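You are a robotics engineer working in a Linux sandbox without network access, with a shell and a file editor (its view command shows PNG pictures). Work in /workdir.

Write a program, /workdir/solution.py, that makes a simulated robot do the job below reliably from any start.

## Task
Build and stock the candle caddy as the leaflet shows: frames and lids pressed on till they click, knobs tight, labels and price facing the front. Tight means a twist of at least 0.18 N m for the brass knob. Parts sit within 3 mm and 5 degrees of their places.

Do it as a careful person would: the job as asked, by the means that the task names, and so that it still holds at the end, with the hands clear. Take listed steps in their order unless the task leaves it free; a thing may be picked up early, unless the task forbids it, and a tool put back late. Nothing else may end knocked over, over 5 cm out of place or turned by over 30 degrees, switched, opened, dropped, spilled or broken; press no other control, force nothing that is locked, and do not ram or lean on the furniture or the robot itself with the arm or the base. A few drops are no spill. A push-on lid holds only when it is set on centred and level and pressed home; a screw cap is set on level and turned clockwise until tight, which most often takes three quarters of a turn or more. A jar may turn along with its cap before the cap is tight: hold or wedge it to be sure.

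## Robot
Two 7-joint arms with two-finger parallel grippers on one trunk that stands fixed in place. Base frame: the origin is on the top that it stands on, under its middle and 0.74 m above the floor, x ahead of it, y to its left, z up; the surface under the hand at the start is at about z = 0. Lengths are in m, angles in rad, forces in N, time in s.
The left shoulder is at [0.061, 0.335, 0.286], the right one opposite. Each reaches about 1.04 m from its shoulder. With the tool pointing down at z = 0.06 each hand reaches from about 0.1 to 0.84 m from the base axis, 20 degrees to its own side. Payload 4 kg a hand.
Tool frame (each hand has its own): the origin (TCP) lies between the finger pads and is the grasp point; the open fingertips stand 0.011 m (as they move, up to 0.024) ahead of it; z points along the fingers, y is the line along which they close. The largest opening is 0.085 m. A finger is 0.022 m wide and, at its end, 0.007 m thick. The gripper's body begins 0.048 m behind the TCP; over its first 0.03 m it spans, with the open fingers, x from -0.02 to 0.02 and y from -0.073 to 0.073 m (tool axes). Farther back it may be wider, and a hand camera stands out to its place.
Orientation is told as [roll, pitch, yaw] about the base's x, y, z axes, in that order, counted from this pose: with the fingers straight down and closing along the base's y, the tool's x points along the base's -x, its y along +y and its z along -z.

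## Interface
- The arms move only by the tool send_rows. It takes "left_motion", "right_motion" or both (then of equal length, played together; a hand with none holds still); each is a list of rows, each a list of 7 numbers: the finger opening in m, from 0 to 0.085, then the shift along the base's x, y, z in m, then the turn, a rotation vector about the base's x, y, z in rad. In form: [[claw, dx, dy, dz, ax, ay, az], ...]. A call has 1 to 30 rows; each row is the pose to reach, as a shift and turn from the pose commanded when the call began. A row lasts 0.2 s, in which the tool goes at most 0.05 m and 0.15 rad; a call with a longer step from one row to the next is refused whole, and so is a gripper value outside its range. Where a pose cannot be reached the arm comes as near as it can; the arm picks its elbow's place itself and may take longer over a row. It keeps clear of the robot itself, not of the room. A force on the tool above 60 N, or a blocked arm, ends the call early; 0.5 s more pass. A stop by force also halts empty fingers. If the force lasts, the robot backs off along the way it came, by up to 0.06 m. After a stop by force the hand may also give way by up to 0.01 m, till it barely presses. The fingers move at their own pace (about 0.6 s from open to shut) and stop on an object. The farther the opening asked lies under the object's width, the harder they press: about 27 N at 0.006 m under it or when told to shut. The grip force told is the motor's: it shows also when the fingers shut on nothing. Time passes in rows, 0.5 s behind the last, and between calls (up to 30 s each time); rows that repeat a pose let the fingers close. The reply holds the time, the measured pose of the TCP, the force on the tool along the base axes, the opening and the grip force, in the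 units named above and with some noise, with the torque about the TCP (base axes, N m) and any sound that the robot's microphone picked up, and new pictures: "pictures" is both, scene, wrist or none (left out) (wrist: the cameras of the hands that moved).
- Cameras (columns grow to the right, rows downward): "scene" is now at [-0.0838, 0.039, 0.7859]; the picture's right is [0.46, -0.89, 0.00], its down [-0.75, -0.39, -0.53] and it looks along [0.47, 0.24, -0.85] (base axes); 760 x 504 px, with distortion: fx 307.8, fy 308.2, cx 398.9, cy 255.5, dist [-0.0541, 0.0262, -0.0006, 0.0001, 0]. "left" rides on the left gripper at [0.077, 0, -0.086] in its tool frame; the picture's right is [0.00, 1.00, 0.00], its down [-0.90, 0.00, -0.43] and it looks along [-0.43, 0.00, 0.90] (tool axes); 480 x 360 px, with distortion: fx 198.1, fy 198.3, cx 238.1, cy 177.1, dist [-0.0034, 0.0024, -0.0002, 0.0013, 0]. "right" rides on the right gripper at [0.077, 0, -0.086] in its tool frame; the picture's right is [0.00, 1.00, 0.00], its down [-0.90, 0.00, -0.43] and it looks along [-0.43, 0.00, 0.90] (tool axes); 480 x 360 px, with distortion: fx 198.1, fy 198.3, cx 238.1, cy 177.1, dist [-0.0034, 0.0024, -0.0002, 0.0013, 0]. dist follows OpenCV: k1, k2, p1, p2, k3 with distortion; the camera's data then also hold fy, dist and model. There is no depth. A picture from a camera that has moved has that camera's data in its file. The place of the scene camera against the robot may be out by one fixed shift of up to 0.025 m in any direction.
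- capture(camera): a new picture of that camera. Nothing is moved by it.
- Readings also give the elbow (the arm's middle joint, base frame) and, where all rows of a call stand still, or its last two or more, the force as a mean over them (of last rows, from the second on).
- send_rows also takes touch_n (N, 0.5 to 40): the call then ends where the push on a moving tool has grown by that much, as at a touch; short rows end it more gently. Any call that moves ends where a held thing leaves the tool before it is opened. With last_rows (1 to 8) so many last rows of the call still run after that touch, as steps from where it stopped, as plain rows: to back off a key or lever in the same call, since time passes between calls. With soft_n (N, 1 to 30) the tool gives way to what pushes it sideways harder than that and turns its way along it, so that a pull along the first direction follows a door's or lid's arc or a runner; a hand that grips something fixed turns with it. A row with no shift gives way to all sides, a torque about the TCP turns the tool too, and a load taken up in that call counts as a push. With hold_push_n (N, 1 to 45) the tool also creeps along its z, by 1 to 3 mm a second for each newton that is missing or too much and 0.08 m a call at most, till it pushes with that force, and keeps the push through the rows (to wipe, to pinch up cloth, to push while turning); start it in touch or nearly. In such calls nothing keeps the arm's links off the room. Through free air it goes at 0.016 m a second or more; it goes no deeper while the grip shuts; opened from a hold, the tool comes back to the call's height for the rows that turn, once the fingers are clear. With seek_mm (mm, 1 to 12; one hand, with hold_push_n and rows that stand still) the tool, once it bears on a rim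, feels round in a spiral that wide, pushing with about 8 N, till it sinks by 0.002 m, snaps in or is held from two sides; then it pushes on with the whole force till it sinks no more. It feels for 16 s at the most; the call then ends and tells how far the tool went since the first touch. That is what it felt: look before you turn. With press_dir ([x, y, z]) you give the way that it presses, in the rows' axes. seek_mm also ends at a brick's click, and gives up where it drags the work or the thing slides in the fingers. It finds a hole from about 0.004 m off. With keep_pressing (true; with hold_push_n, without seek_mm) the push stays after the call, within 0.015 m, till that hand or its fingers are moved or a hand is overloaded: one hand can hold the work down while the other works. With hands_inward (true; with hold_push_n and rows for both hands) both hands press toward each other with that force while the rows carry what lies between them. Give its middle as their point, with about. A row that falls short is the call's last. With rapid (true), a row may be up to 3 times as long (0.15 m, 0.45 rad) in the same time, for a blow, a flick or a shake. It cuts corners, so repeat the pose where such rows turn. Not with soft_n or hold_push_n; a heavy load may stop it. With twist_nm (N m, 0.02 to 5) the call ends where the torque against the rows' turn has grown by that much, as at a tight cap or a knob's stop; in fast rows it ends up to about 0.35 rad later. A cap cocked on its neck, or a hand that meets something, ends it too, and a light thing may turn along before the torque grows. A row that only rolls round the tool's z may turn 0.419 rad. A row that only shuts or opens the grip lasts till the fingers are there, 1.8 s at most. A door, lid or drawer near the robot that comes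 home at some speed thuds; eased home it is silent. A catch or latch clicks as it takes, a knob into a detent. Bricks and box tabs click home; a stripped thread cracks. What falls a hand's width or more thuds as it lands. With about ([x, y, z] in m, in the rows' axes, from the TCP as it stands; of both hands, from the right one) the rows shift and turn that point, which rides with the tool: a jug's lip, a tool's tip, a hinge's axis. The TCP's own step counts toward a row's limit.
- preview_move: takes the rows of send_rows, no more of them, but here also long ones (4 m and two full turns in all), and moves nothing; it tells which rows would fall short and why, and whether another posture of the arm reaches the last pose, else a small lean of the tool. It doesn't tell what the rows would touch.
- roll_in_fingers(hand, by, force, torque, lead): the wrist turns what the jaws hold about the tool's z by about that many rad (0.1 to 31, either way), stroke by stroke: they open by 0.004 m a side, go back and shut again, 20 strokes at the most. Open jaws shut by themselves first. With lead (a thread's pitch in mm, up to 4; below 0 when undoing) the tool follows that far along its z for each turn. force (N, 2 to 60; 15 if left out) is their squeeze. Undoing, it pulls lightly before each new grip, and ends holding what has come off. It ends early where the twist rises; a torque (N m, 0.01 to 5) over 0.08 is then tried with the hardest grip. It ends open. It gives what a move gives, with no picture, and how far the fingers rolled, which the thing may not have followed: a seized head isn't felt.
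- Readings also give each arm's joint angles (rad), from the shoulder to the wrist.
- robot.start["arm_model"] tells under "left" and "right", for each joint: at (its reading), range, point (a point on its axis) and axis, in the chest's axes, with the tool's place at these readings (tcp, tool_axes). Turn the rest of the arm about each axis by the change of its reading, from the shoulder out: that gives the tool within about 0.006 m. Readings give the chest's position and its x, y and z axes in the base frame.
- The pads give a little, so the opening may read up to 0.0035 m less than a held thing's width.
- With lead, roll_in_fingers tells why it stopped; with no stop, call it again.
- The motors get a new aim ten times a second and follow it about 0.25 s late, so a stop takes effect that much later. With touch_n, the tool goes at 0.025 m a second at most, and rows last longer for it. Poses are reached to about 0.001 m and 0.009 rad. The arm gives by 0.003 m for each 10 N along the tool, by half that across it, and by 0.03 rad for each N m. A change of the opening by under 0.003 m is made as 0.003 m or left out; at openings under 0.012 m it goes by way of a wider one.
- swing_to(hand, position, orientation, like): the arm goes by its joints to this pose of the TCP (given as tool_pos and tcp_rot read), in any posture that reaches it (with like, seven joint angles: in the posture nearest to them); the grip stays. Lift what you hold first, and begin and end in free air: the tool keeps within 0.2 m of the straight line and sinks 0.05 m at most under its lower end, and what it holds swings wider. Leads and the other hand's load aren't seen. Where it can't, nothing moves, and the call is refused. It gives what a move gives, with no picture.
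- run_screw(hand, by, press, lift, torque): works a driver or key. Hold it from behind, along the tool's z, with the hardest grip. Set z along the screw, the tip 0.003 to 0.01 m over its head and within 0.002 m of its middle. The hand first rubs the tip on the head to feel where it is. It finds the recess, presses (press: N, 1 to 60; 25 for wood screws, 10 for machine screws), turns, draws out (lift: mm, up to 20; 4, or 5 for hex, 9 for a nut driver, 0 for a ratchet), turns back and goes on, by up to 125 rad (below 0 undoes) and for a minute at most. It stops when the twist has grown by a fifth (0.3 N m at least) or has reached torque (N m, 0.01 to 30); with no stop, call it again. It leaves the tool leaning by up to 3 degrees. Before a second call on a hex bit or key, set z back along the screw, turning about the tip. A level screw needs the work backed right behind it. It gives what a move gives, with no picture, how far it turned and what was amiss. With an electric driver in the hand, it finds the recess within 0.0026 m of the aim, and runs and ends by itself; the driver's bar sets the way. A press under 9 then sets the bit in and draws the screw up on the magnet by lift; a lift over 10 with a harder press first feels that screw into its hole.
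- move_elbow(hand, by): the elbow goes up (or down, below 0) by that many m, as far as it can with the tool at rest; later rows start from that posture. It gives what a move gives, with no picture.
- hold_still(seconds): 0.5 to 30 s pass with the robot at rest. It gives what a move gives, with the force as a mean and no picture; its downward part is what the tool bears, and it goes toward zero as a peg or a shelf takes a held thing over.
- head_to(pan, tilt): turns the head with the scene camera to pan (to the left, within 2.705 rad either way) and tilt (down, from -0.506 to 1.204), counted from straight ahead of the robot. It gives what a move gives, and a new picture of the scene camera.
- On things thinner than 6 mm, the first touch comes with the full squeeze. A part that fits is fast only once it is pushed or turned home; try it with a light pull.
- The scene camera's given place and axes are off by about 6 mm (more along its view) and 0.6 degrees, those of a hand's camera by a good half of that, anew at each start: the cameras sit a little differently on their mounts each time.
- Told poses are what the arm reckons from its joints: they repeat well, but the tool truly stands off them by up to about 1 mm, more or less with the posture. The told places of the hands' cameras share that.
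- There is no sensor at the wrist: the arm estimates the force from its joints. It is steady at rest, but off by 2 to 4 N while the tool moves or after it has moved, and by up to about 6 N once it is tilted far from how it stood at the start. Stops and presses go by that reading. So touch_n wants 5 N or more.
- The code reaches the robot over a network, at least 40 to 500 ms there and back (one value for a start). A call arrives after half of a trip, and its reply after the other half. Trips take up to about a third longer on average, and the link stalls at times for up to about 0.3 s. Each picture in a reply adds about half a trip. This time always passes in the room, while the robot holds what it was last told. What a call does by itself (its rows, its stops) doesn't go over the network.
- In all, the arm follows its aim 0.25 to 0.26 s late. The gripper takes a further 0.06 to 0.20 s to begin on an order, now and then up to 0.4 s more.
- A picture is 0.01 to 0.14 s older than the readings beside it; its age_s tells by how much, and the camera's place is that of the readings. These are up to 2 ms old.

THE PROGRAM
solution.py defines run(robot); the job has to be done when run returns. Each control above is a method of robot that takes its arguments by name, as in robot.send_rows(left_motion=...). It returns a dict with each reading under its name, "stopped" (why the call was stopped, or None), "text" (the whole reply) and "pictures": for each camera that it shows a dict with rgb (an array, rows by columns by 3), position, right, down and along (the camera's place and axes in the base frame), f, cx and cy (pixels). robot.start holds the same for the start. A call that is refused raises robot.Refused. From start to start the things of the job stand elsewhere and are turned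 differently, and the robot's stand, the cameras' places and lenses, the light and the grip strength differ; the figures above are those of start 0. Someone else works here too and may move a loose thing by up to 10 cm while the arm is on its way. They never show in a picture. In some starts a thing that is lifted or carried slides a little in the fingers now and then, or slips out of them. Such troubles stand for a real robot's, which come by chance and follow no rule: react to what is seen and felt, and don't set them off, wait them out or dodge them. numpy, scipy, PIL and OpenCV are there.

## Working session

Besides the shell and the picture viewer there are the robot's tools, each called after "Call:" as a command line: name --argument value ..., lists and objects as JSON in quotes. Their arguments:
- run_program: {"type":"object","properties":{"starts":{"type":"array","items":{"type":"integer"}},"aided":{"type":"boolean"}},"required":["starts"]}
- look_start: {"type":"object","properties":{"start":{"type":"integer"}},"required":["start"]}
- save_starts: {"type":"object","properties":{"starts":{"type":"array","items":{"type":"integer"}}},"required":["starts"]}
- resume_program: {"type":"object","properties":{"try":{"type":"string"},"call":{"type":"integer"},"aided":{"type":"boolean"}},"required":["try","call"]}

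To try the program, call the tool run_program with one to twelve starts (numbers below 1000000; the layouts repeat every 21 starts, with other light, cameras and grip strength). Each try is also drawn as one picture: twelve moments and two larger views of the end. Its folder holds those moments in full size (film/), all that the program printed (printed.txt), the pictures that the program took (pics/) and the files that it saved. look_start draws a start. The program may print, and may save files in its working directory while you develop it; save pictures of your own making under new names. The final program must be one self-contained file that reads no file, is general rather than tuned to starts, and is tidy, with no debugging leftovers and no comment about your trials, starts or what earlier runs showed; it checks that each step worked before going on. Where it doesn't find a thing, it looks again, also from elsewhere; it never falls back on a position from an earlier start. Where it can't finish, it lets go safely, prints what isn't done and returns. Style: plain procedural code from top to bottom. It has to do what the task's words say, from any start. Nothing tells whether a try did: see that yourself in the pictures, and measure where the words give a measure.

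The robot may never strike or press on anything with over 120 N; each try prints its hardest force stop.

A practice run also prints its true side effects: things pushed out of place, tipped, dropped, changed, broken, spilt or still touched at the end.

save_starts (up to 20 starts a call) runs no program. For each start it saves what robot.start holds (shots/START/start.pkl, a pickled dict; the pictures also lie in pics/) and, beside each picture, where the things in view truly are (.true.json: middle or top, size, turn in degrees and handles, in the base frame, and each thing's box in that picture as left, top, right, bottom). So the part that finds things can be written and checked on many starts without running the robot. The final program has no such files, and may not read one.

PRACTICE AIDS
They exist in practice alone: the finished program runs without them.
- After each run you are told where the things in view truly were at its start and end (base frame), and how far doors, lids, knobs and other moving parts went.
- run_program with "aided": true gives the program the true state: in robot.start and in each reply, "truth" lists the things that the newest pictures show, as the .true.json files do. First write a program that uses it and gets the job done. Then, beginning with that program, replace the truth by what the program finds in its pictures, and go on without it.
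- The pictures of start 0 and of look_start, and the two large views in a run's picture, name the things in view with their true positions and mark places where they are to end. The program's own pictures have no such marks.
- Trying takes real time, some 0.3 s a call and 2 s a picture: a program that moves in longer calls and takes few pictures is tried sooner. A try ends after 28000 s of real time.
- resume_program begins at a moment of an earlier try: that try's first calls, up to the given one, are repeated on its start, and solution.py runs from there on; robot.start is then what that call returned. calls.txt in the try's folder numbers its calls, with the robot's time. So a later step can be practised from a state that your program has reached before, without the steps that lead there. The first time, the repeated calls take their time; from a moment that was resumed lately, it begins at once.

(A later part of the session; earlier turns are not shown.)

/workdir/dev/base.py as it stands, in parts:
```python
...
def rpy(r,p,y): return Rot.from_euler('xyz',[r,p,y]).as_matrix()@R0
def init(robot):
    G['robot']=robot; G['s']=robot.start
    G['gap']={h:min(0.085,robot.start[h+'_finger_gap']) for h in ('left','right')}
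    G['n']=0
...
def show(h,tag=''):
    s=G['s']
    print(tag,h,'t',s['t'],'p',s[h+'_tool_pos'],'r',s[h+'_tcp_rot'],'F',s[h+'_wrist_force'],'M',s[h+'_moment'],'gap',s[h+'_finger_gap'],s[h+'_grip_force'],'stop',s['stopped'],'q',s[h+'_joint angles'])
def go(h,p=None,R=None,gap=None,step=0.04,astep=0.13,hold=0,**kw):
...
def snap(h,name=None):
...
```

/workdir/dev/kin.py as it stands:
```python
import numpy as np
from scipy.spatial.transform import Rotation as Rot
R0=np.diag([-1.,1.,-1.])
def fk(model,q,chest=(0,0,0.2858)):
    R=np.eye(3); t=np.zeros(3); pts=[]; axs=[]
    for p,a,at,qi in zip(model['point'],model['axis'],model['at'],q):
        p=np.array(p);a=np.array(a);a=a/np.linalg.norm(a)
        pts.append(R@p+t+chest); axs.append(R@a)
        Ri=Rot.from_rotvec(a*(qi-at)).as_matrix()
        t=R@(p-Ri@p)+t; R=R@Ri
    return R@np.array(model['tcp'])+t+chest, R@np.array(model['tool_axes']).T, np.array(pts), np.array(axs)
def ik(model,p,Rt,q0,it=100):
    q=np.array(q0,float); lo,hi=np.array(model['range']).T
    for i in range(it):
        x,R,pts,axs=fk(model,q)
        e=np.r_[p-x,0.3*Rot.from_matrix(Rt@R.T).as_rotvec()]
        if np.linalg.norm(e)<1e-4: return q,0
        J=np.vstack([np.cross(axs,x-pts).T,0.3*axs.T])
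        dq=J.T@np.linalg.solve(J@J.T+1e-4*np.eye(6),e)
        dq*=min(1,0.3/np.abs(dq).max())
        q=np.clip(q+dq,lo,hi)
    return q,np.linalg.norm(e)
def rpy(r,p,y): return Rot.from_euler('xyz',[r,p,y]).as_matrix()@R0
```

```bash
cd /workdir; ls -R runs/003_start0 | head -60; cat runs/003_start0/calls.txt | cut -c1-200; head -12 runs/003_start0/printed.txt
```

```text
runs/003_start0:
calls.txt
film
film.png
p001.pkl
p002.pkl
p003.pkl
p004.pkl
p005.pkl
p006.pkl
p007.pkl
pics
printed.txt
solution.py

runs/003_start0/film:
00_0s.png
01_0s.png
02_5s.png
03_5s.png
04_5s.png
05_10s.png
06_10s.png
07_17s.png
08_17s.png
09_17s.png
10_20s.png
11_20s.png

runs/003_start0/pics:
000_left.json
000_left.png
000_right.json
000_right.png
000_scene.json
000_scene.png
004_left.json
004_left.png
005_left.json
005_left.png
007_left.json
007_left.png
009_left.json
009_left.png
012_left.json
012_left.png
014_left.json
014_left.png
016_left.json
016_left.png
019_left.json
019_left.png
1 2.1 s send_rows
2 5.2 s send_rows
3 5.3 s capture
4 5.4 s capture
5 7.0 s send_rows
6 7.0 s capture
7 8.2 s send_rows
8 8.2 s capture
9 10.4 s send_rows
10 10.4 s capture
11 12.4 s send_rows
12 12.4 s capture
13 14.6 s send_rows
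14 14.6 s capture
15 16.5 s send_rows
16 16.6 s capture
17 19.7 s send_rows
t: 2.1
left_tool_pos: [0.4005, 0.5993, 0.3002]
left_tcp_rot: [-0.002, 0.001, 0.0]
left_wrist_force: [-1.1, -0.4, 0.2]
left_moment: [0.11, -0.17, -0.07]
left_finger_gap: 0.0852
left_grip_force: 0.1
left_joint angles: [-0.19, 0.349, 0.684, 1.522, -0.223, 1.353, -2.248]
left_elbow: [0.2041, 0.3651, 0.6799]
right_tool_pos: [0.3729, 0.0498, 0.3004]
right_tcp_rot: [0.0, 0.0, 0.0]
right_wrist_force: [0.1, 0.1, -0.2]
```

View /workdir/runs/003_start0/film.png

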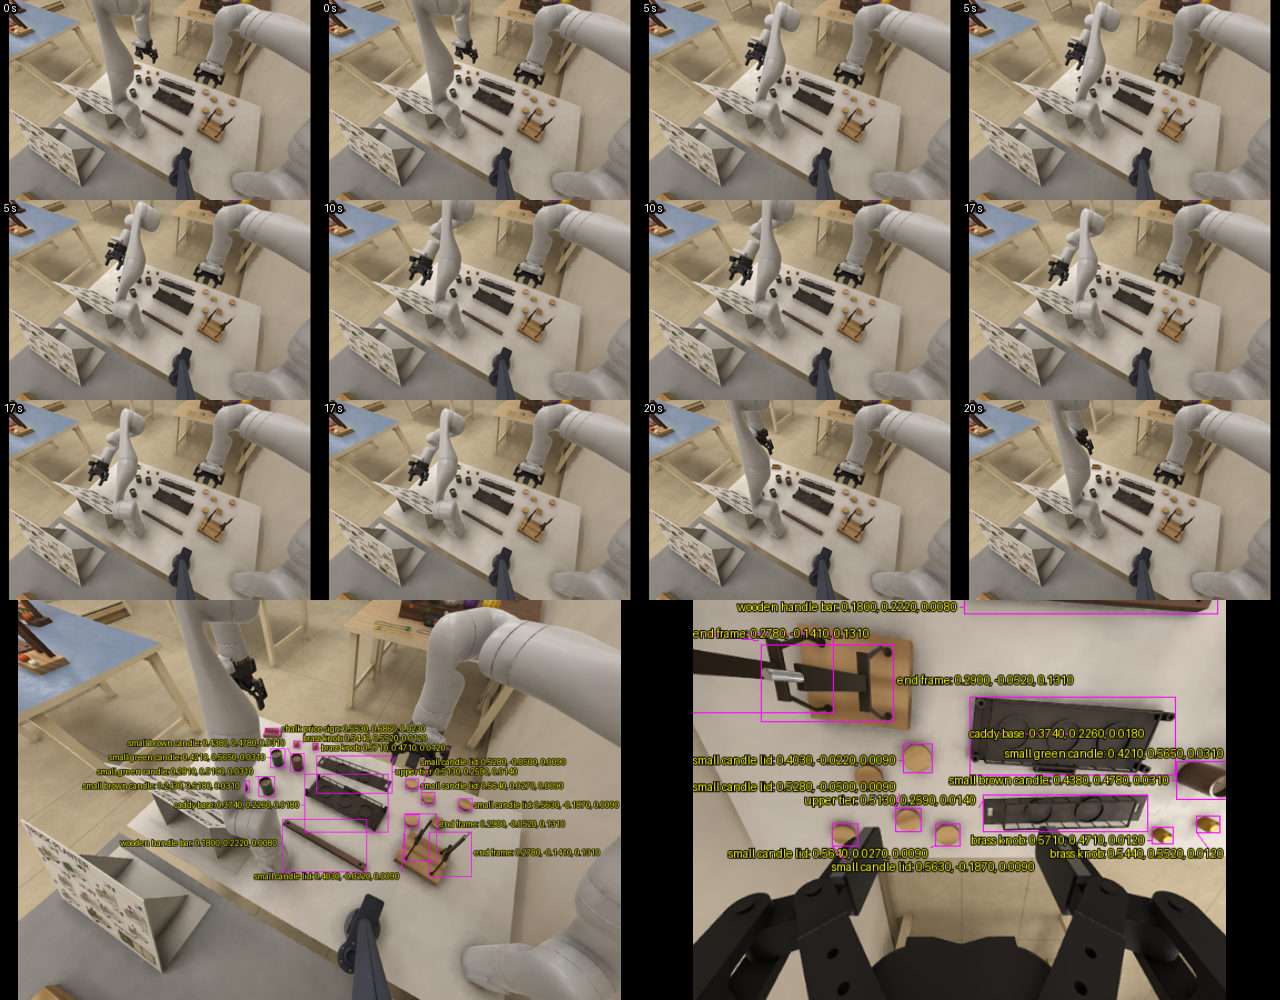

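```bash
cd /workdir; cat > dev/mont.py <<'E'
import sys,cv2,numpy as np
out=sys.argv[1]; sc=float(sys.argv[2]); nc=int(sys.argv[3])
ims=[]
for f in sys.argv[4:]:
    im=cv2.imread(f); im=cv2.resize(im,None,fx=sc,fy=sc,interpolation=cv2.INTER_CUBIC if sc>=1 else cv2.INTER_AREA)
    cv2.putText(im,f.split('/')[-1][:-4],(3,14),0,0.5,(0,255,255),1); ims.append(im)
H=max(i.shape[0] for i in ims);W=max(i.shape[1] for i in ims)
ims=[cv2.copyMakeBorder(i,0,H-i.shape[0],0,W-i.shape[1],0) for i in ims]
while len(ims)%nc: ims.append(ims[0]*0)
cv2.imwrite(out,np.vstack([np.hstack(ims[i:i+nc]) for i in range(0,len(ims),nc)]))
E
P=runs/003_start0/pics; python3 dev/mont.py tmp/a.png 3 1 $P/005_left.png;  python3 dev/mont.py tmp/b.png 1.6 2 $P/007_left.png $P/009_left.png $P/012_left.png $P/014_left.png $P/016_left.png $P/019_left.png
```

```text
(no output)
```

View /workdir/tmp/b.png

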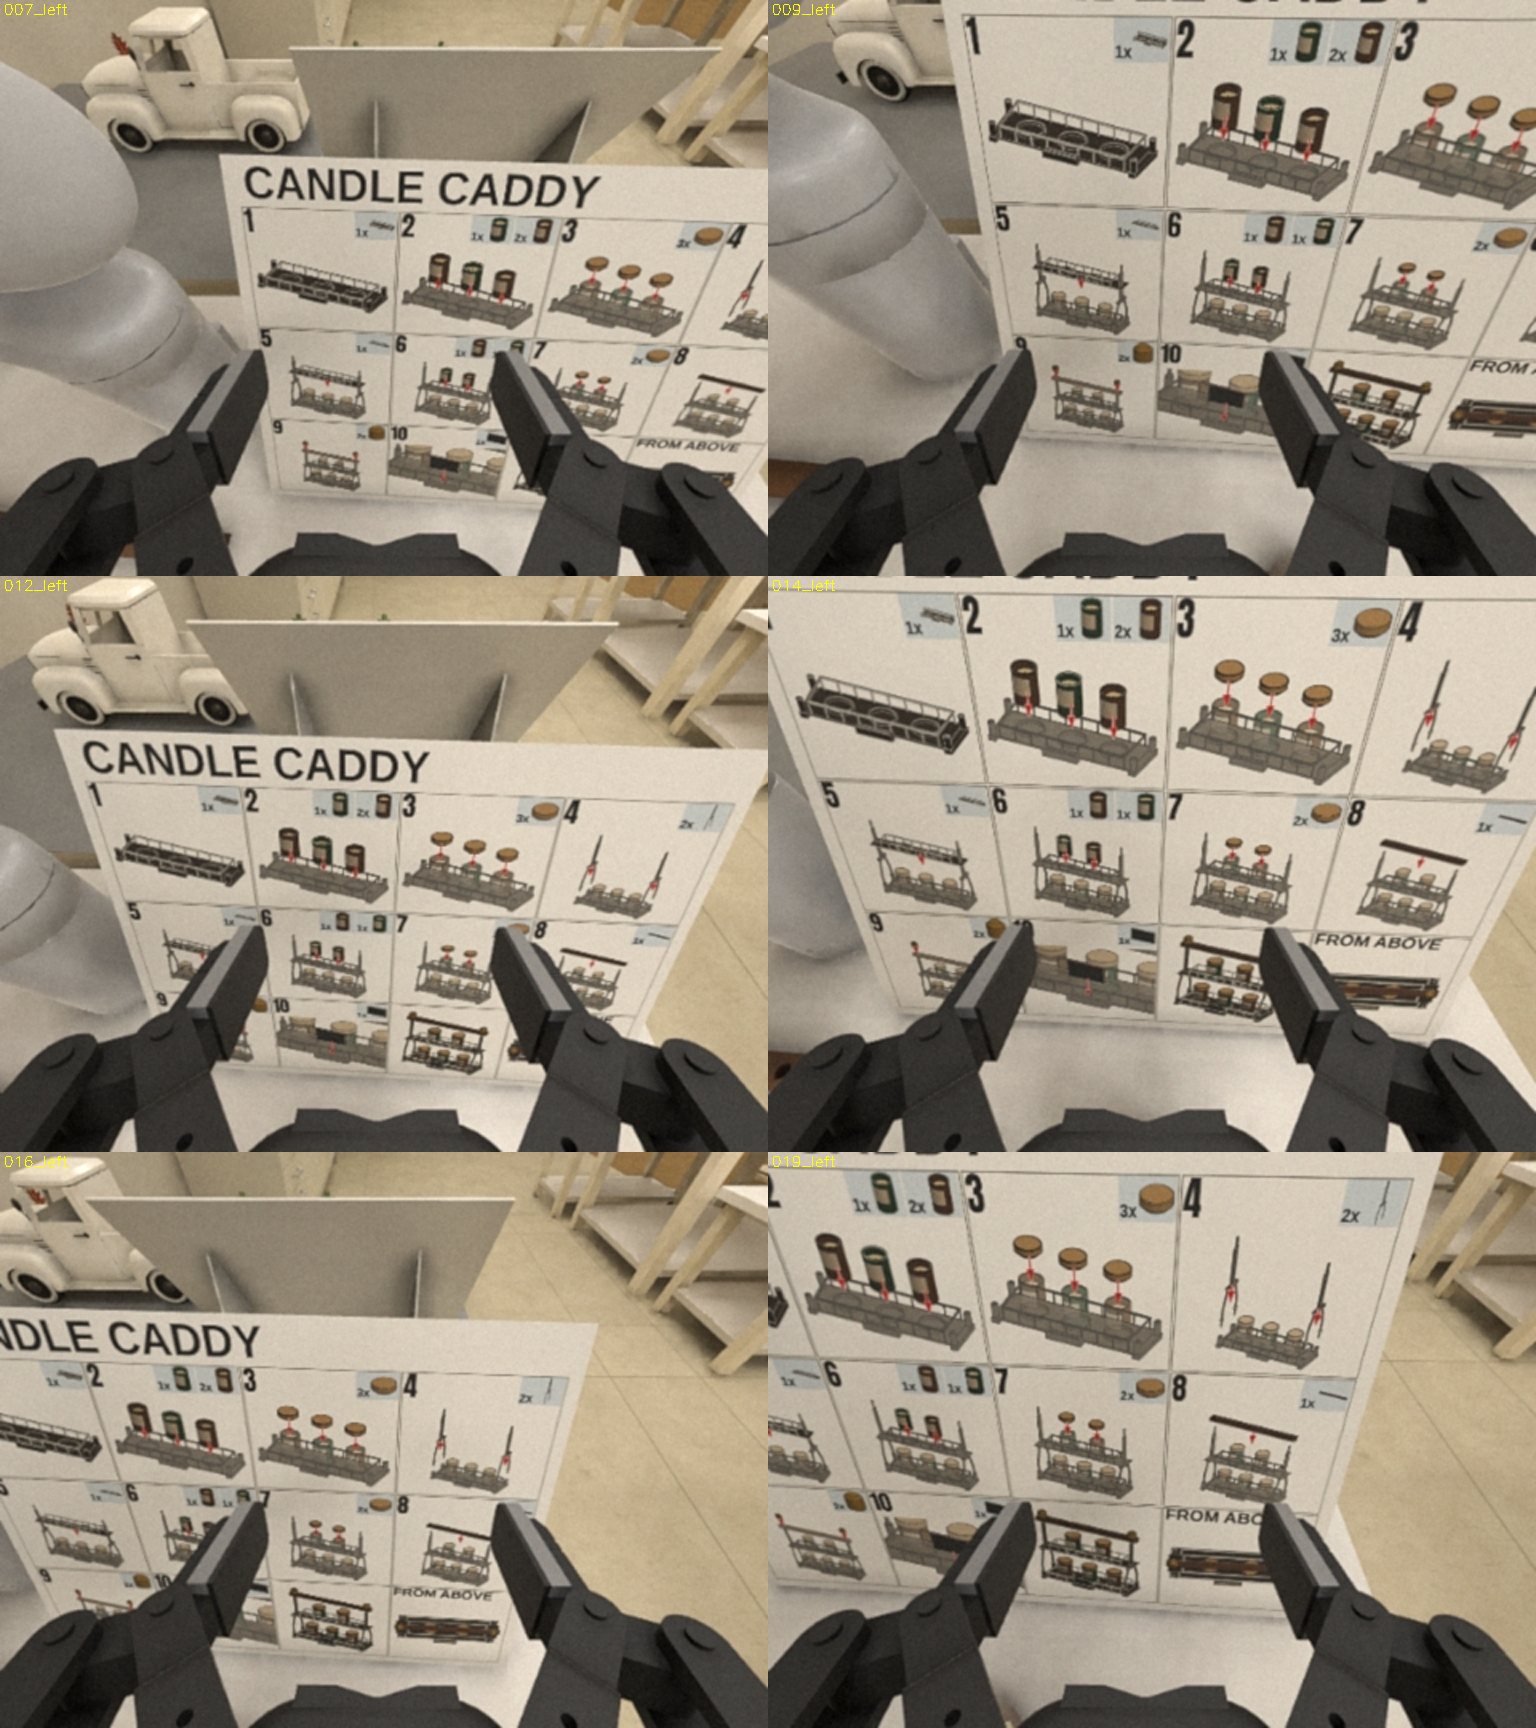

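```bash
cd /workdir; cat > dev/cam.py <<'E'
import json,cv2,numpy as np,pickle
np.set_printoptions(precision=4,suppress=True,linewidth=160)
def load(f):
    f=f[:-4] if f.endswith('.png') else f
    c=json.load(open(f+'.json')); c['rgb']=cv2.imread(f+'.png')[:,:,::-1].copy(); return c
def KD(c): return np.array([[c['f'],0,c['cx']],[0,c['fy'],c['cy']],[0,0,1]]),np.array(c['dist'],float)
def axes(c): return np.array([c['right'],c['down'],c['along']])
def ray(c,uv):
    K,D=KD(c)
    n=cv2.undistortPoints(np.array([[uv]],float),K,D)[0,0]
    r=np.r_[n,1]@axes(c)
    return np.array(c['position']),r/np.linalg.norm(r)
def onz(c,uv,z):
    o,r=ray(c,uv); return o+r*(z-o[2])/r[2]
def tri(obs):
    A=np.zeros((3,3));b=np.zeros(3)
    for c,uv in obs:
        o,r=ray(c,uv); M=np.eye(3)-np.outer(r,r);A+=M;b+=M@o
    return np.linalg.solve(A,b)
def proj(c,P):
    P=np.asarray(P,float); Q=(P-np.array(c['position']))@axes(c).T
    x=Q[...,0]/Q[...,2];y=Q[...,1]/Q[...,2];k1,k2,p1,p2,k3=c['dist'];r2=x*x+y*y
    f=1+k1*r2+k2*r2*r2+k3*r2**3
    return np.stack([c['f']*(x*f+2*p1*x*y+p2*(r2+2*x*x))+c['cx'],c['fy']*(y*f+p1*(r2+2*y*y)+2*p2*x*y)+c['cy']],-1)
def ortho(c,o,ex,ey,nx,ny,res):
    u,v=np.meshgrid((np.arange(nx)-(nx-1)/2)*res,(np.arange(ny)-(ny-1)/2)*res)
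    P=np.array(o)+u[...,None]*np.array(ex)+v[...,None]*np.array(ey)
    m=proj(c,P).astype(np.float32)
    return cv2.remap(c['rgb'],m[...,0],m[...,1],cv2.INTER_CUBIC)
E
cat > tmp/t.py <<'E'
import sys; sys.path.insert(0,'dev')
from cam import *
P='runs/003_start0/pics/'
c={k:load(P+f'{k:03d}_left') for k in (7,9,12,14,16,19)}
off={7:(0,0),9:(768,0),12:(0,576),14:(768,576),16:(0,1152),19:(768,1152)}
def T(*o): return tri([(c[k],((x-off[k][0])/1.6,(y-off[k][1])/1.6)) for k,x,y in o])
print(T((7,220,155),(12,55,730)))
print(T((16,566,1377),(12,737,802),(19,1413,1177)))
print(T((16,497,1662),(14,1432,1035),(19,1308,1612)))
print(T((7,280,491),(9,1030,432),(14,901,1005)))
print(T((7,241,207),(9,962,15),(12,86,782)))
E
python3 tmp/t.py
```

```text
[0.0038 0.422  0.2629]
[0.0402 0.8302 0.2378]
[0.1717 0.827  0.0182]
[0.1533 0.4252 0.0123]
[0.0195 0.43   0.2364]
```

```bash
cd /workdir; cat > dev/ex1.py <<'E'
def run(robot):
    init(robot)
    h='left'
    go(h,(0.40,0.6,0.3),rpy(0,0,0))
    A=np.array([0.0195,0.43,0.2364]);ex=np.array([0.0195,0.4,0.003]);ey=np.array([0.1325,-0.004,-0.222])
    n=np.cross(ex,ey);n/=np.linalg.norm(n);n*=np.sign(n[0])
    for r,pitch in ((0,1.15),(1,1.05),(2,0.85)):
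      R=rpy(0,pitch,0.05)
      al=R@np.array([-0.43,0,0.9]); dn=R@np.array([-0.9,0,-0.43])
      for c in (range(4) if r!=1 else range(3,-1,-1)):
        P=A+ex*(c+0.5)/4+ey*(r+0.5)/3
        v=al-0.12*dn; v/=np.linalg.norm(v)
        for d in np.arange(0.08,0.3,0.002):
            cam=P-v*d; p=cam-R@np.array([0.077,0,-0.086])
            if (p-A)@n>0.035 and p[2]>0.09: break
        if r==0 and c==0: go(h,p+n*0.1,R)
        go(h,p,R); print(d); show(h); snap(h)
    go(h,(0.3,0.6,0.3),None)
    go(h,(0.40,0.6,0.3),rpy(0,0,0))
E
cat dev/base.py dev/ex1.py > solution.py
```

```text
(no output)
```

Call:
run_program --starts '[0]'

```text
start 0: the program ran to its end; ended at 28 s after 28 calls; force stops 0; side effects: none; picture: runs/004_start0/film.png
truly, at the start (base frame, m): caddy base middle [0.374, 0.226, 0.018], turned 86.0 degrees; upper tier middle [0.513, 0.259, 0.014], turned 91.0 degrees; wooden handle bar middle [0.18, 0.222, 0.008], turned -94.0 degrees; small brown candle middle [0.438, 0.478, 0.031], turned 98.0 degrees; small green candle middle [0.421, 0.565, 0.031], turned 43.0 degrees; small brown candle middle [0.344, 0.687, 0.031], turned 103.0 degrees; small green candle middle [0.281, 0.519, 0.031], turned 104.0 degrees; small brown candle middle [0.243, 0.618, 0.031], turned 174.0 degrees; chalk price sign middle [0.553, 0.686, 0.023], turned 111.0 degrees; end frame middle [0.278, -0.141, 0.131], turned 82.0 degrees; brass knob middle [0.571, 0.471, 0.012], turned 115.0 degrees; end frame middle [0.29, -0.052, 0.131], turned 82.0 degrees; brass knob middle [0.544, 0.552, 0.012], turned 101.0 degrees; small candle lid middle [0.564, 0.027, 0.009], turned 107.0 degrees; small candle lid middle [0.528, -0.05, 0.009],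 turned 111.0 degrees; small candle lid middle [0.563, -0.187, 0.009], turned 86.0 degrees
truly, at the end (base frame, m): caddy base middle [0.374, 0.226, 0.018], turned 86.0 degrees; upper tier middle [0.513, 0.259, 0.014], turned 91.0 degrees; wooden handle bar middle [0.18, 0.222, 0.008], turned -94.0 degrees; small brown candle middle [0.438, 0.478, 0.031], turned 98.0 degrees; small green candle middle [0.421, 0.565, 0.031], turned 43.0 degrees; small green candle middle [0.281, 0.519, 0.031], turned 104.0 degrees; small brown candle middle [0.243, 0.618, 0.031], turned 174.0 degrees; chalk price sign middle [0.553, 0.686, 0.023], turned 111.0 degrees; end frame middle [0.278, -0.141, 0.131], turned 82.0 degrees; brass knob middle [0.571, 0.471, 0.012], turned 115.0 degrees; end frame middle [0.29, -0.052, 0.131], turned 82.0 degrees; brass knob middle [0.544, 0.552, 0.012], turned 101.0 degrees; small candle lid middle [0.564, 0.027, 0.009], turned 107.0 degrees; small candle lid middle [0.528, -0.05, 0.009], turned 111.0 degrees; small candle lid middle [0.563, -0.187, 0.009], turned 86.0 degrees; small candle lid middle [0.403, -0.022, 0.009], turned 117.0 degrees
0.13400000000000006
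 left t 6.4 p [0.0946, 0.4819, 0.1853] r [-0.002, 1.155, 0.045] F [2.7, -0.7, -0.6] M [0.03, 0.06, -0.19] gap 0.0852 0.1 stop None q [0.007, 0.787, 0.698, 2.18, 0.202, 1.286, -2.564]
0.13400000000000006
 left t 7.9 p [0.1, 0.5822, 0.1865] r [0.0, 1.152, 0.054] F [2.5, -1.8, -0.3] M [0.03, 0.14, -0.47] gap 0.0852 0.1 stop None q [-0.201, 0.857, 0.742, 1.976, 0.305, 1.302, -2.421]
0.13400000000000006
 left t 9.3 p [0.1052, 0.6819, 0.1865] r [-0.007, 1.15, 0.042] F [1.9, -1.1, -0.7] M [0.08, 0.04, -0.32] gap 0.0852 0.1 stop None q [-0.389, 0.946, 0.75, 1.719, 0.356, 1.349, -2.283]
0.13400000000000006
 left t 10.5 p [0.11, 0.7817, 0.1874] r [-0.01, 1.15, 0.04] F [1.7, -2.3, 0.0] M [-0.02, 0.07, -0.43] gap 0.0852 0.1 stop None q [-0.576, 1.056, 0.737, 1.389, 0.372, 1.454, -2.147]
0.13000000000000006
 left t 12.5 p [0.1524, 0.7803, 0.1168] r [0.009, 1.047, 0.056] F [1.7, -0.6, -0.5] M [0.08, 0.06, -0.22] gap 0.0852 0.1 stop None q [-0.572, 1.138, 0.681, 1.328, 0.257, 1.412, -2.206]
0.13000000000000006
 left t 14.5 p [0.1475, 0.6805, 0.1142] r [0.003, 1.049, 0.054] F [1.6, -1.3, 0.1] M [0.09, 0.0, -0.31] gap 0.0852 0.2 stop None q [-0.401, 1.037, 0.67, 1.651, 0.236, 1.293, -2.337]
0.13000000000000006
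 left t 15.7 p [0.1429, 0.5804, 0.1149] r [0.007, 1.049, 0.054] F [2.4, -0.1, 0.1] M [0.07, 0.0, -0.12] gap 0.0852 0.1 stop None q [-0.22, 0.953, 0.644, 1.909, 0.187, 1.216, -2.471]
0.13000000000000006
 left t 17.0 p [0.1382, 0.4807, 0.1135] r [-0.01, 1.054, 0.037] F [2.7, 0.5, 0.3] M [-0.11, 0.01, -0.05] gap 0.0852 0.0 stop None q [-0.037, 0.899, 0.583, 2.093, 0.084, 1.185, -2.597]
0.1780000000000001
 left t 18.0 p [0.2075, 0.4809, 0.0909] r [0.004, 0.85, 0.057] F [0.8, -0.7, -0.5] M [0.01, 0.03, -0.14] gap 0.0852 0.0 stop None q [-0.037, 0.836, 0.545, 1.993, -0.003, 1.169, -2.609]
0.1760000000000001
 left t 20.0 p [0.2116, 0.5794, 0.0914] r [-0.003, 0.85, 0.049] F [1.7, -1.7, 0.3] M [0.12, 0.04, -0.37] gap 0.0852 0.1 stop None q [-0.213, 0.904, 0.604, 1.815, 0.07, 1.208, -2.452]
0.1760000000000001
 left t 21.2 p [0.2161, 0.6806, 0.0909] r [-0.009, 0.85, 0.047] F [0.9, -0.4, -0.4] M [-0.03, 0.03, -0.2] gap 0.0852 0.1 stop None q [-0.403, 0.997, 0.616, 1.557, 0.115, 1.295, -2.325]
0.1740000000000001
 left t 22.5 p [0.2201, 0.7809, 0.09] r [0.004, 0.847, 0.056] F [0.7, -0.4, 0.3] M [0.04, -0.08, -0.2] gap 0.0852 0.1 stop None q [-0.579, 1.11, 0.616, 1.234, 0.133, 1.417, -2.213]
```

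```bash
cd /workdir; cat > tmp/t.py <<'E'
import sys,glob; sys.path.insert(0,'dev')
from cam import *
fs=sorted(glob.glob('runs/004_start0/pics/*_left.png'))[1:]
A=np.array([0.0195,0.43,0.2364]);ex=np.array([0.0195,0.4,0.003]);ey=np.array([0.1325,-0.004,-0.222])
out={};i=0
for r in range(3):
    for c in (range(4) if r!=1 else range(3,-1,-1)):
        P=A+ex*(c+0.5)/4+ey*(r+0.5)/3
        out[r,c]=ortho(load(fs[i]),P,ex/np.linalg.norm(ex),ey/np.linalg.norm(ey),480,420,0.00023)[:,:,::-1]; i+=1
cv2.imwrite('tmp/a.png',np.vstack([np.hstack([out[r,c] for c in range(4)]) for r in range(3)]))
E
python3 tmp/t.py
```

```text
(no output)
```

View /workdir/tmp/a.png

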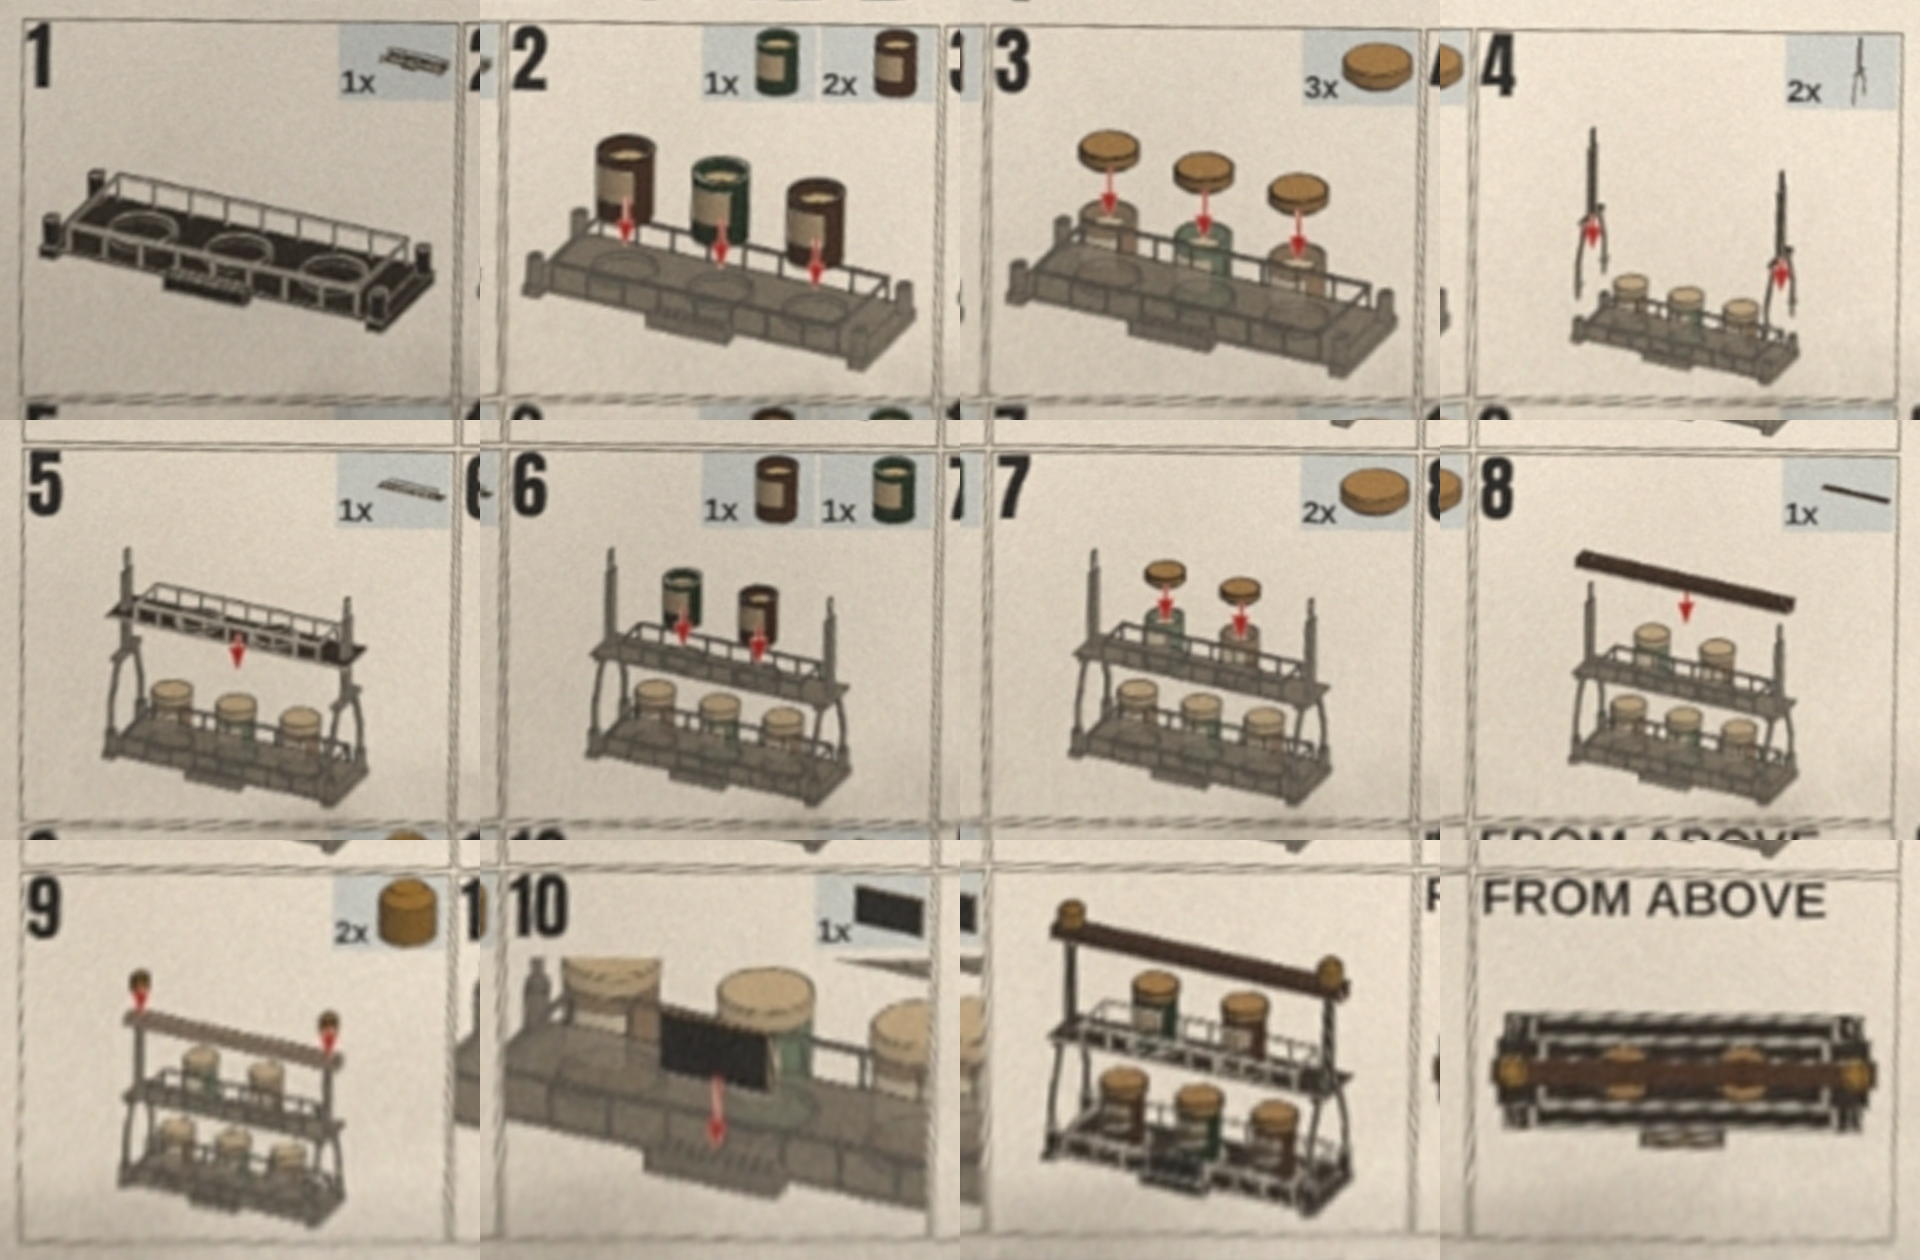

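```bash
cd /workdir
cat >> dev/base.py <<'E'
def view(h,P,d,yaw=0.0,tilt=0.0,off=0.15,name=None,move=True):
    """camera looks at P from distance d; tilt = camera's lean from straight down toward heading yaw"""
    R=rpy(0,0.445-tilt,yaw)
    al=R@np.array([-0.43,0,0.9]); dn=R@np.array([-0.9,0,-0.43])
    v=al-off*dn; v/=np.linalg.norm(v)
    p=np.array(P)-v*d-R@np.array([0.077,0,-0.086])
    if not move: return p,R
    go(h,p,R); show(h,name or ''); return snap(h,name)
E
cat > dev/ex1.py <<'E'
def run(robot):
    init(robot)
    h='left'
    go('right',(0.45,-0.2,0.36))
    view(h,(0.553,0.686,0.02),0.16,0.36,0.0)
    view(h,(0.553,0.686,0.02),0.16,0.36,0.7)
    view(h,(0.553,0.686,0.02),0.16,0.36,-0.7)
    view(h,(0.56,0.51,0.01),0.16,0.0,0.0)
    view(h,(0.56,0.51,0.01),0.17,0.0,-0.7)
    view(h,(0.43,0.52,0.05),0.17,0.0,0.0)
    view(h,(0.43,0.52,0.03),0.20,0.0,-0.7)
    view(h,(0.43,0.52,0.03),0.20,0.0,0.7)
    for y in (0.36,0.226,0.09):
        view(h,(0.374,y,0.02),0.17,0.0,0.0)
    for y in (0.09,0.226,0.36):
        view(h,(0.374,y,0.02),0.18,0.0,-0.7)
    for y in (0.38,0.26):
        view(h,(0.513,y,0.0),0.17,0.0,0.0)
    view(h,(0.513,0.38,0.0),0.18,0.0,0.6)
    go(h,(0.40,0.45,0.2),rpy(0,0,0))
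    view(h,(0.19,0.33,0.0),0.18,0.0,-0.4)
    go(h,(0.40,0.6,0.3),rpy(0,0,0))
    h='right'
    view(h,(0.284,-0.096,0.25),0.17,0.0,0.0)
    go(h,(0.5,-0.1,0.36))
    view(h,(0.284,-0.096,0.2),0.25,0.0,-0.9)
    view(h,(0.55,-0.01,0.01),0.17,0.0,-0.7)
    view(h,(0.55,-0.01,0.01),0.17,0.0,0.0)
    go(h,(0.5,-0.1,0.36))
    go(h,(0.35,0.15,0.36),rpy(0,0,0))
    view(h,(0.29,-0.052,0.2),0.2,1.43,-1.0)
    view(h,(0.29,-0.052,0.08),0.22,1.43,-1.0)
    go(h,(0.35,0.15,0.36),None)
E
cat dev/base.py dev/ex1.py > solution.py
```

```text
(no output)
```

Call:
run_program --starts '[0]'

```text
start 0: the program ran to its end; ended at 56 s after 55 calls; force stops 0; side effects: none; picture: runs/005_start0/film.png
truly, at the start (base frame, m): caddy base middle [0.374, 0.226, 0.018], turned 86.0 degrees; upper tier middle [0.513, 0.259, 0.014], turned 91.0 degrees; wooden handle bar middle [0.18, 0.222, 0.008], turned -94.0 degrees; small brown candle middle [0.438, 0.478, 0.031], turned 98.0 degrees; small green candle middle [0.421, 0.565, 0.031], turned 43.0 degrees; small brown candle middle [0.344, 0.687, 0.031], turned 103.0 degrees; small green candle middle [0.281, 0.519, 0.031], turned 104.0 degrees; small brown candle middle [0.243, 0.618, 0.031], turned 174.0 degrees; chalk price sign middle [0.553, 0.686, 0.023], turned 111.0 degrees; end frame middle [0.278, -0.141, 0.131], turned 82.0 degrees; brass knob middle [0.571, 0.471, 0.012], turned 115.0 degrees; end frame middle [0.29, -0.052, 0.131], turned 82.0 degrees; brass knob middle [0.544, 0.552, 0.012], turned 101.0 degrees; small candle lid middle [0.564, 0.027, 0.009], turned 107.0 degrees; small candle lid middle [0.528, -0.05, 0.009], turned 111.0 degrees; small candle lid middle [0.563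, -0.187, 0.009], turned 86.0 degrees
truly, at the end (base frame, m): caddy base middle [0.374, 0.226, 0.018], turned 86.0 degrees; upper tier middle [0.513, 0.259, 0.014], turned 91.0 degrees; wooden handle bar middle [0.18, 0.222, 0.008], turned -94.0 degrees; small brown candle middle [0.438, 0.478, 0.031], turned 98.0 degrees; small green candle middle [0.421, 0.565, 0.031], turned 43.0 degrees; small green candle middle [0.281, 0.519, 0.031], turned 104.0 degrees; chalk price sign middle [0.553, 0.686, 0.023], turned 111.0 degrees; end frame middle [0.278, -0.141, 0.131], turned 82.0 degrees; brass knob middle [0.571, 0.471, 0.012], turned 115.0 degrees; end frame middle [0.29, -0.052, 0.131], turned 82.0 degrees; brass knob middle [0.544, 0.552, 0.012], turned 101.0 degrees; small candle lid middle [0.564, 0.027, 0.009], turned 107.0 degrees; small candle lid middle [0.528, -0.05, 0.009], turned 111.0 degrees; small candle lid middle [0.563, -0.187, 0.009], turned 86.0 degrees; small candle lid middle [0.403, -0.022, 0.009], turned 117.0 degrees; small candle lid middle [0.439, -0.112, 0.009], turned 90.0 degrees
0.2] M [-0.04, 0.18, -0.11] gap 0.0852 0.0 stop None q [0.88, 0.995, 0.843, 1.433, -0.74, 1.513, -3.04]
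 left t 25.2 p [0.4477, 0.0902, 0.0535] r [0.003, 0.822, 0.002] F [1.3, -0.8, -0.6] M [0.04, 0.1, -0.22] gap 0.0852 0.1 stop None q [0.698, 1.346, 0.942, 0.946, -0.929, 2.049, -3.063]
 left t 26.2 p [0.4498, 0.1251, 0.0479] r [-0.004, 0.895, 0.001] F [1.1, -0.4, 0.2] M [0.05, -0.04, -0.15] gap 0.0852 0.0 stop None q [0.588, 1.351, 0.799, 0.915, -0.805, 2.047, -3.061]
 left t 28.1 p [0.4572, 0.302, 0.0364] r [-0.002, 1.077, -0.004] F [1.9, -1.1, -0.6] M [0.07, 0.11, -0.26] gap 0.0852 0.1 stop None q [0.119, 1.386, 0.236, 0.808, -0.195, 2.046, -3.06]
 left t 29.8 p [0.5711, 0.3802, 0.0582] r [-0.005, 0.449, -0.004] F [0.6, 0.3, 0.1] M [-0.05, -0.02, -0.13] gap 0.0852 0.0 stop None q [0.037, 1.084, 0.293, 0.993, -0.192, 1.539, -2.925]
 left t 31.2 p [0.5701, 0.2596, 0.0566] r [0.0, 0.447, -0.002] F [0.5, -0.3, 0.6] M [0.04, 0.04, -0.12] gap 0.0852 0.0 stop None q [0.29, 1.103, 0.452, 0.997, -0.389, 1.571, -3.023]
 left t 32.9 p [0.5239, 0.38, 0.0896] r [-0.005, -0.159, 0.0] F [-1.0, -0.5, -0.9] M [0.23, -0.12, 0.0] gap 0.0852 0.0 stop None q [0.323, 0.627, 0.654, 1.932, -0.71, 0.646, -2.368]
 left t 36.6 p [0.2705, 0.3292, 0.0384] r [0.007, 0.855, 0.007] F [1.6, -0.4, -0.6] M [0.07, 0.05, -0.05] gap 0.0852 0.0 stop None q [0.435, 1.035, 0.665, 1.883, -0.407, 1.307, -2.623]
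 right t 41.5 p [0.3417, -0.0968, 0.3072] r [0.0, 0.445, -0.003] F [-0.3, 0.1, 1.8] M [0.13, -0.21, 0.08] gap 0.0852 0.2 stop None q [0.532, 0.422, 0.037, 1.417, -0.223, 1.698, 2.658]
 right t 44.9 p [0.4704, -0.0998, 0.3489] r [0.007, 0.45, 0.002] F [-1.5, 1.3, 1.9] M [-0.07, -0.33, 0.08] gap 0.0852 0.0 stop None q [0.227, 0.761, -0.478, 0.757, 0.059, 2.049, 2.513]
 right t 45.9 p [0.4769, -0.0969, 0.3377] r [0.016, 0.468, 0.005] F [-1.6, 0.1, 1.8] M [0.04, -0.61, -0.04] gap 0.0852 0.0 stop None q [0.227, 0.798, -0.485, 0.735, 0.061, 2.049, 2.515]
 right t 48.2 p [0.5855, -0.024, 0.1111] r [0.002, 0.45, -0.002] F [-1.5, 0.0, 1.1] M [-0.17, -0.5, 0.25] gap 0.0852 0.1 stop None q [0.421, 1.41, -0.398, 0.066, 0.176, 2.07, 2.625]
 right t 54.2 p [0.3416, 0.1326, 0.3307] r [-0.155, 0.227, 0.185] F [0.0, -0.1, 0.7] M [0.14, 0.06, 0.08] gap 0.0852 0.0 stop None q [0.946, 0.857, -0.188, 0.51, 0.072, 2.047, 2.279]
 right t 55.2 p [0.3414, 0.1314, 0.3276] r [-0.157, 0.236, 0.202] F [-0.1, 0.2, 1.3] M [-0.01, -0.07, 0.17] gap 0.0852 0.2 stop None q [0.942, 0.86, -0.194, 0.517, 0.075, 2.046, 2.297]
```

```bash
cd /workdir; ls runs/005_start0/pics/*.png | tail -n +4 > tmp/l.txt; python3 dev/mont.py tmp/a.png 1.25 3 $(head -9 tmp/l.txt);  python3 dev/mont.py tmp/b.png 1.25 3 $(sed -n 10,18p tmp/l.txt); python3 dev/mont.py tmp/c.png 1.25 3 $(sed -n 19,27p tmp/l.txt)
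```

```text
(no output)
```

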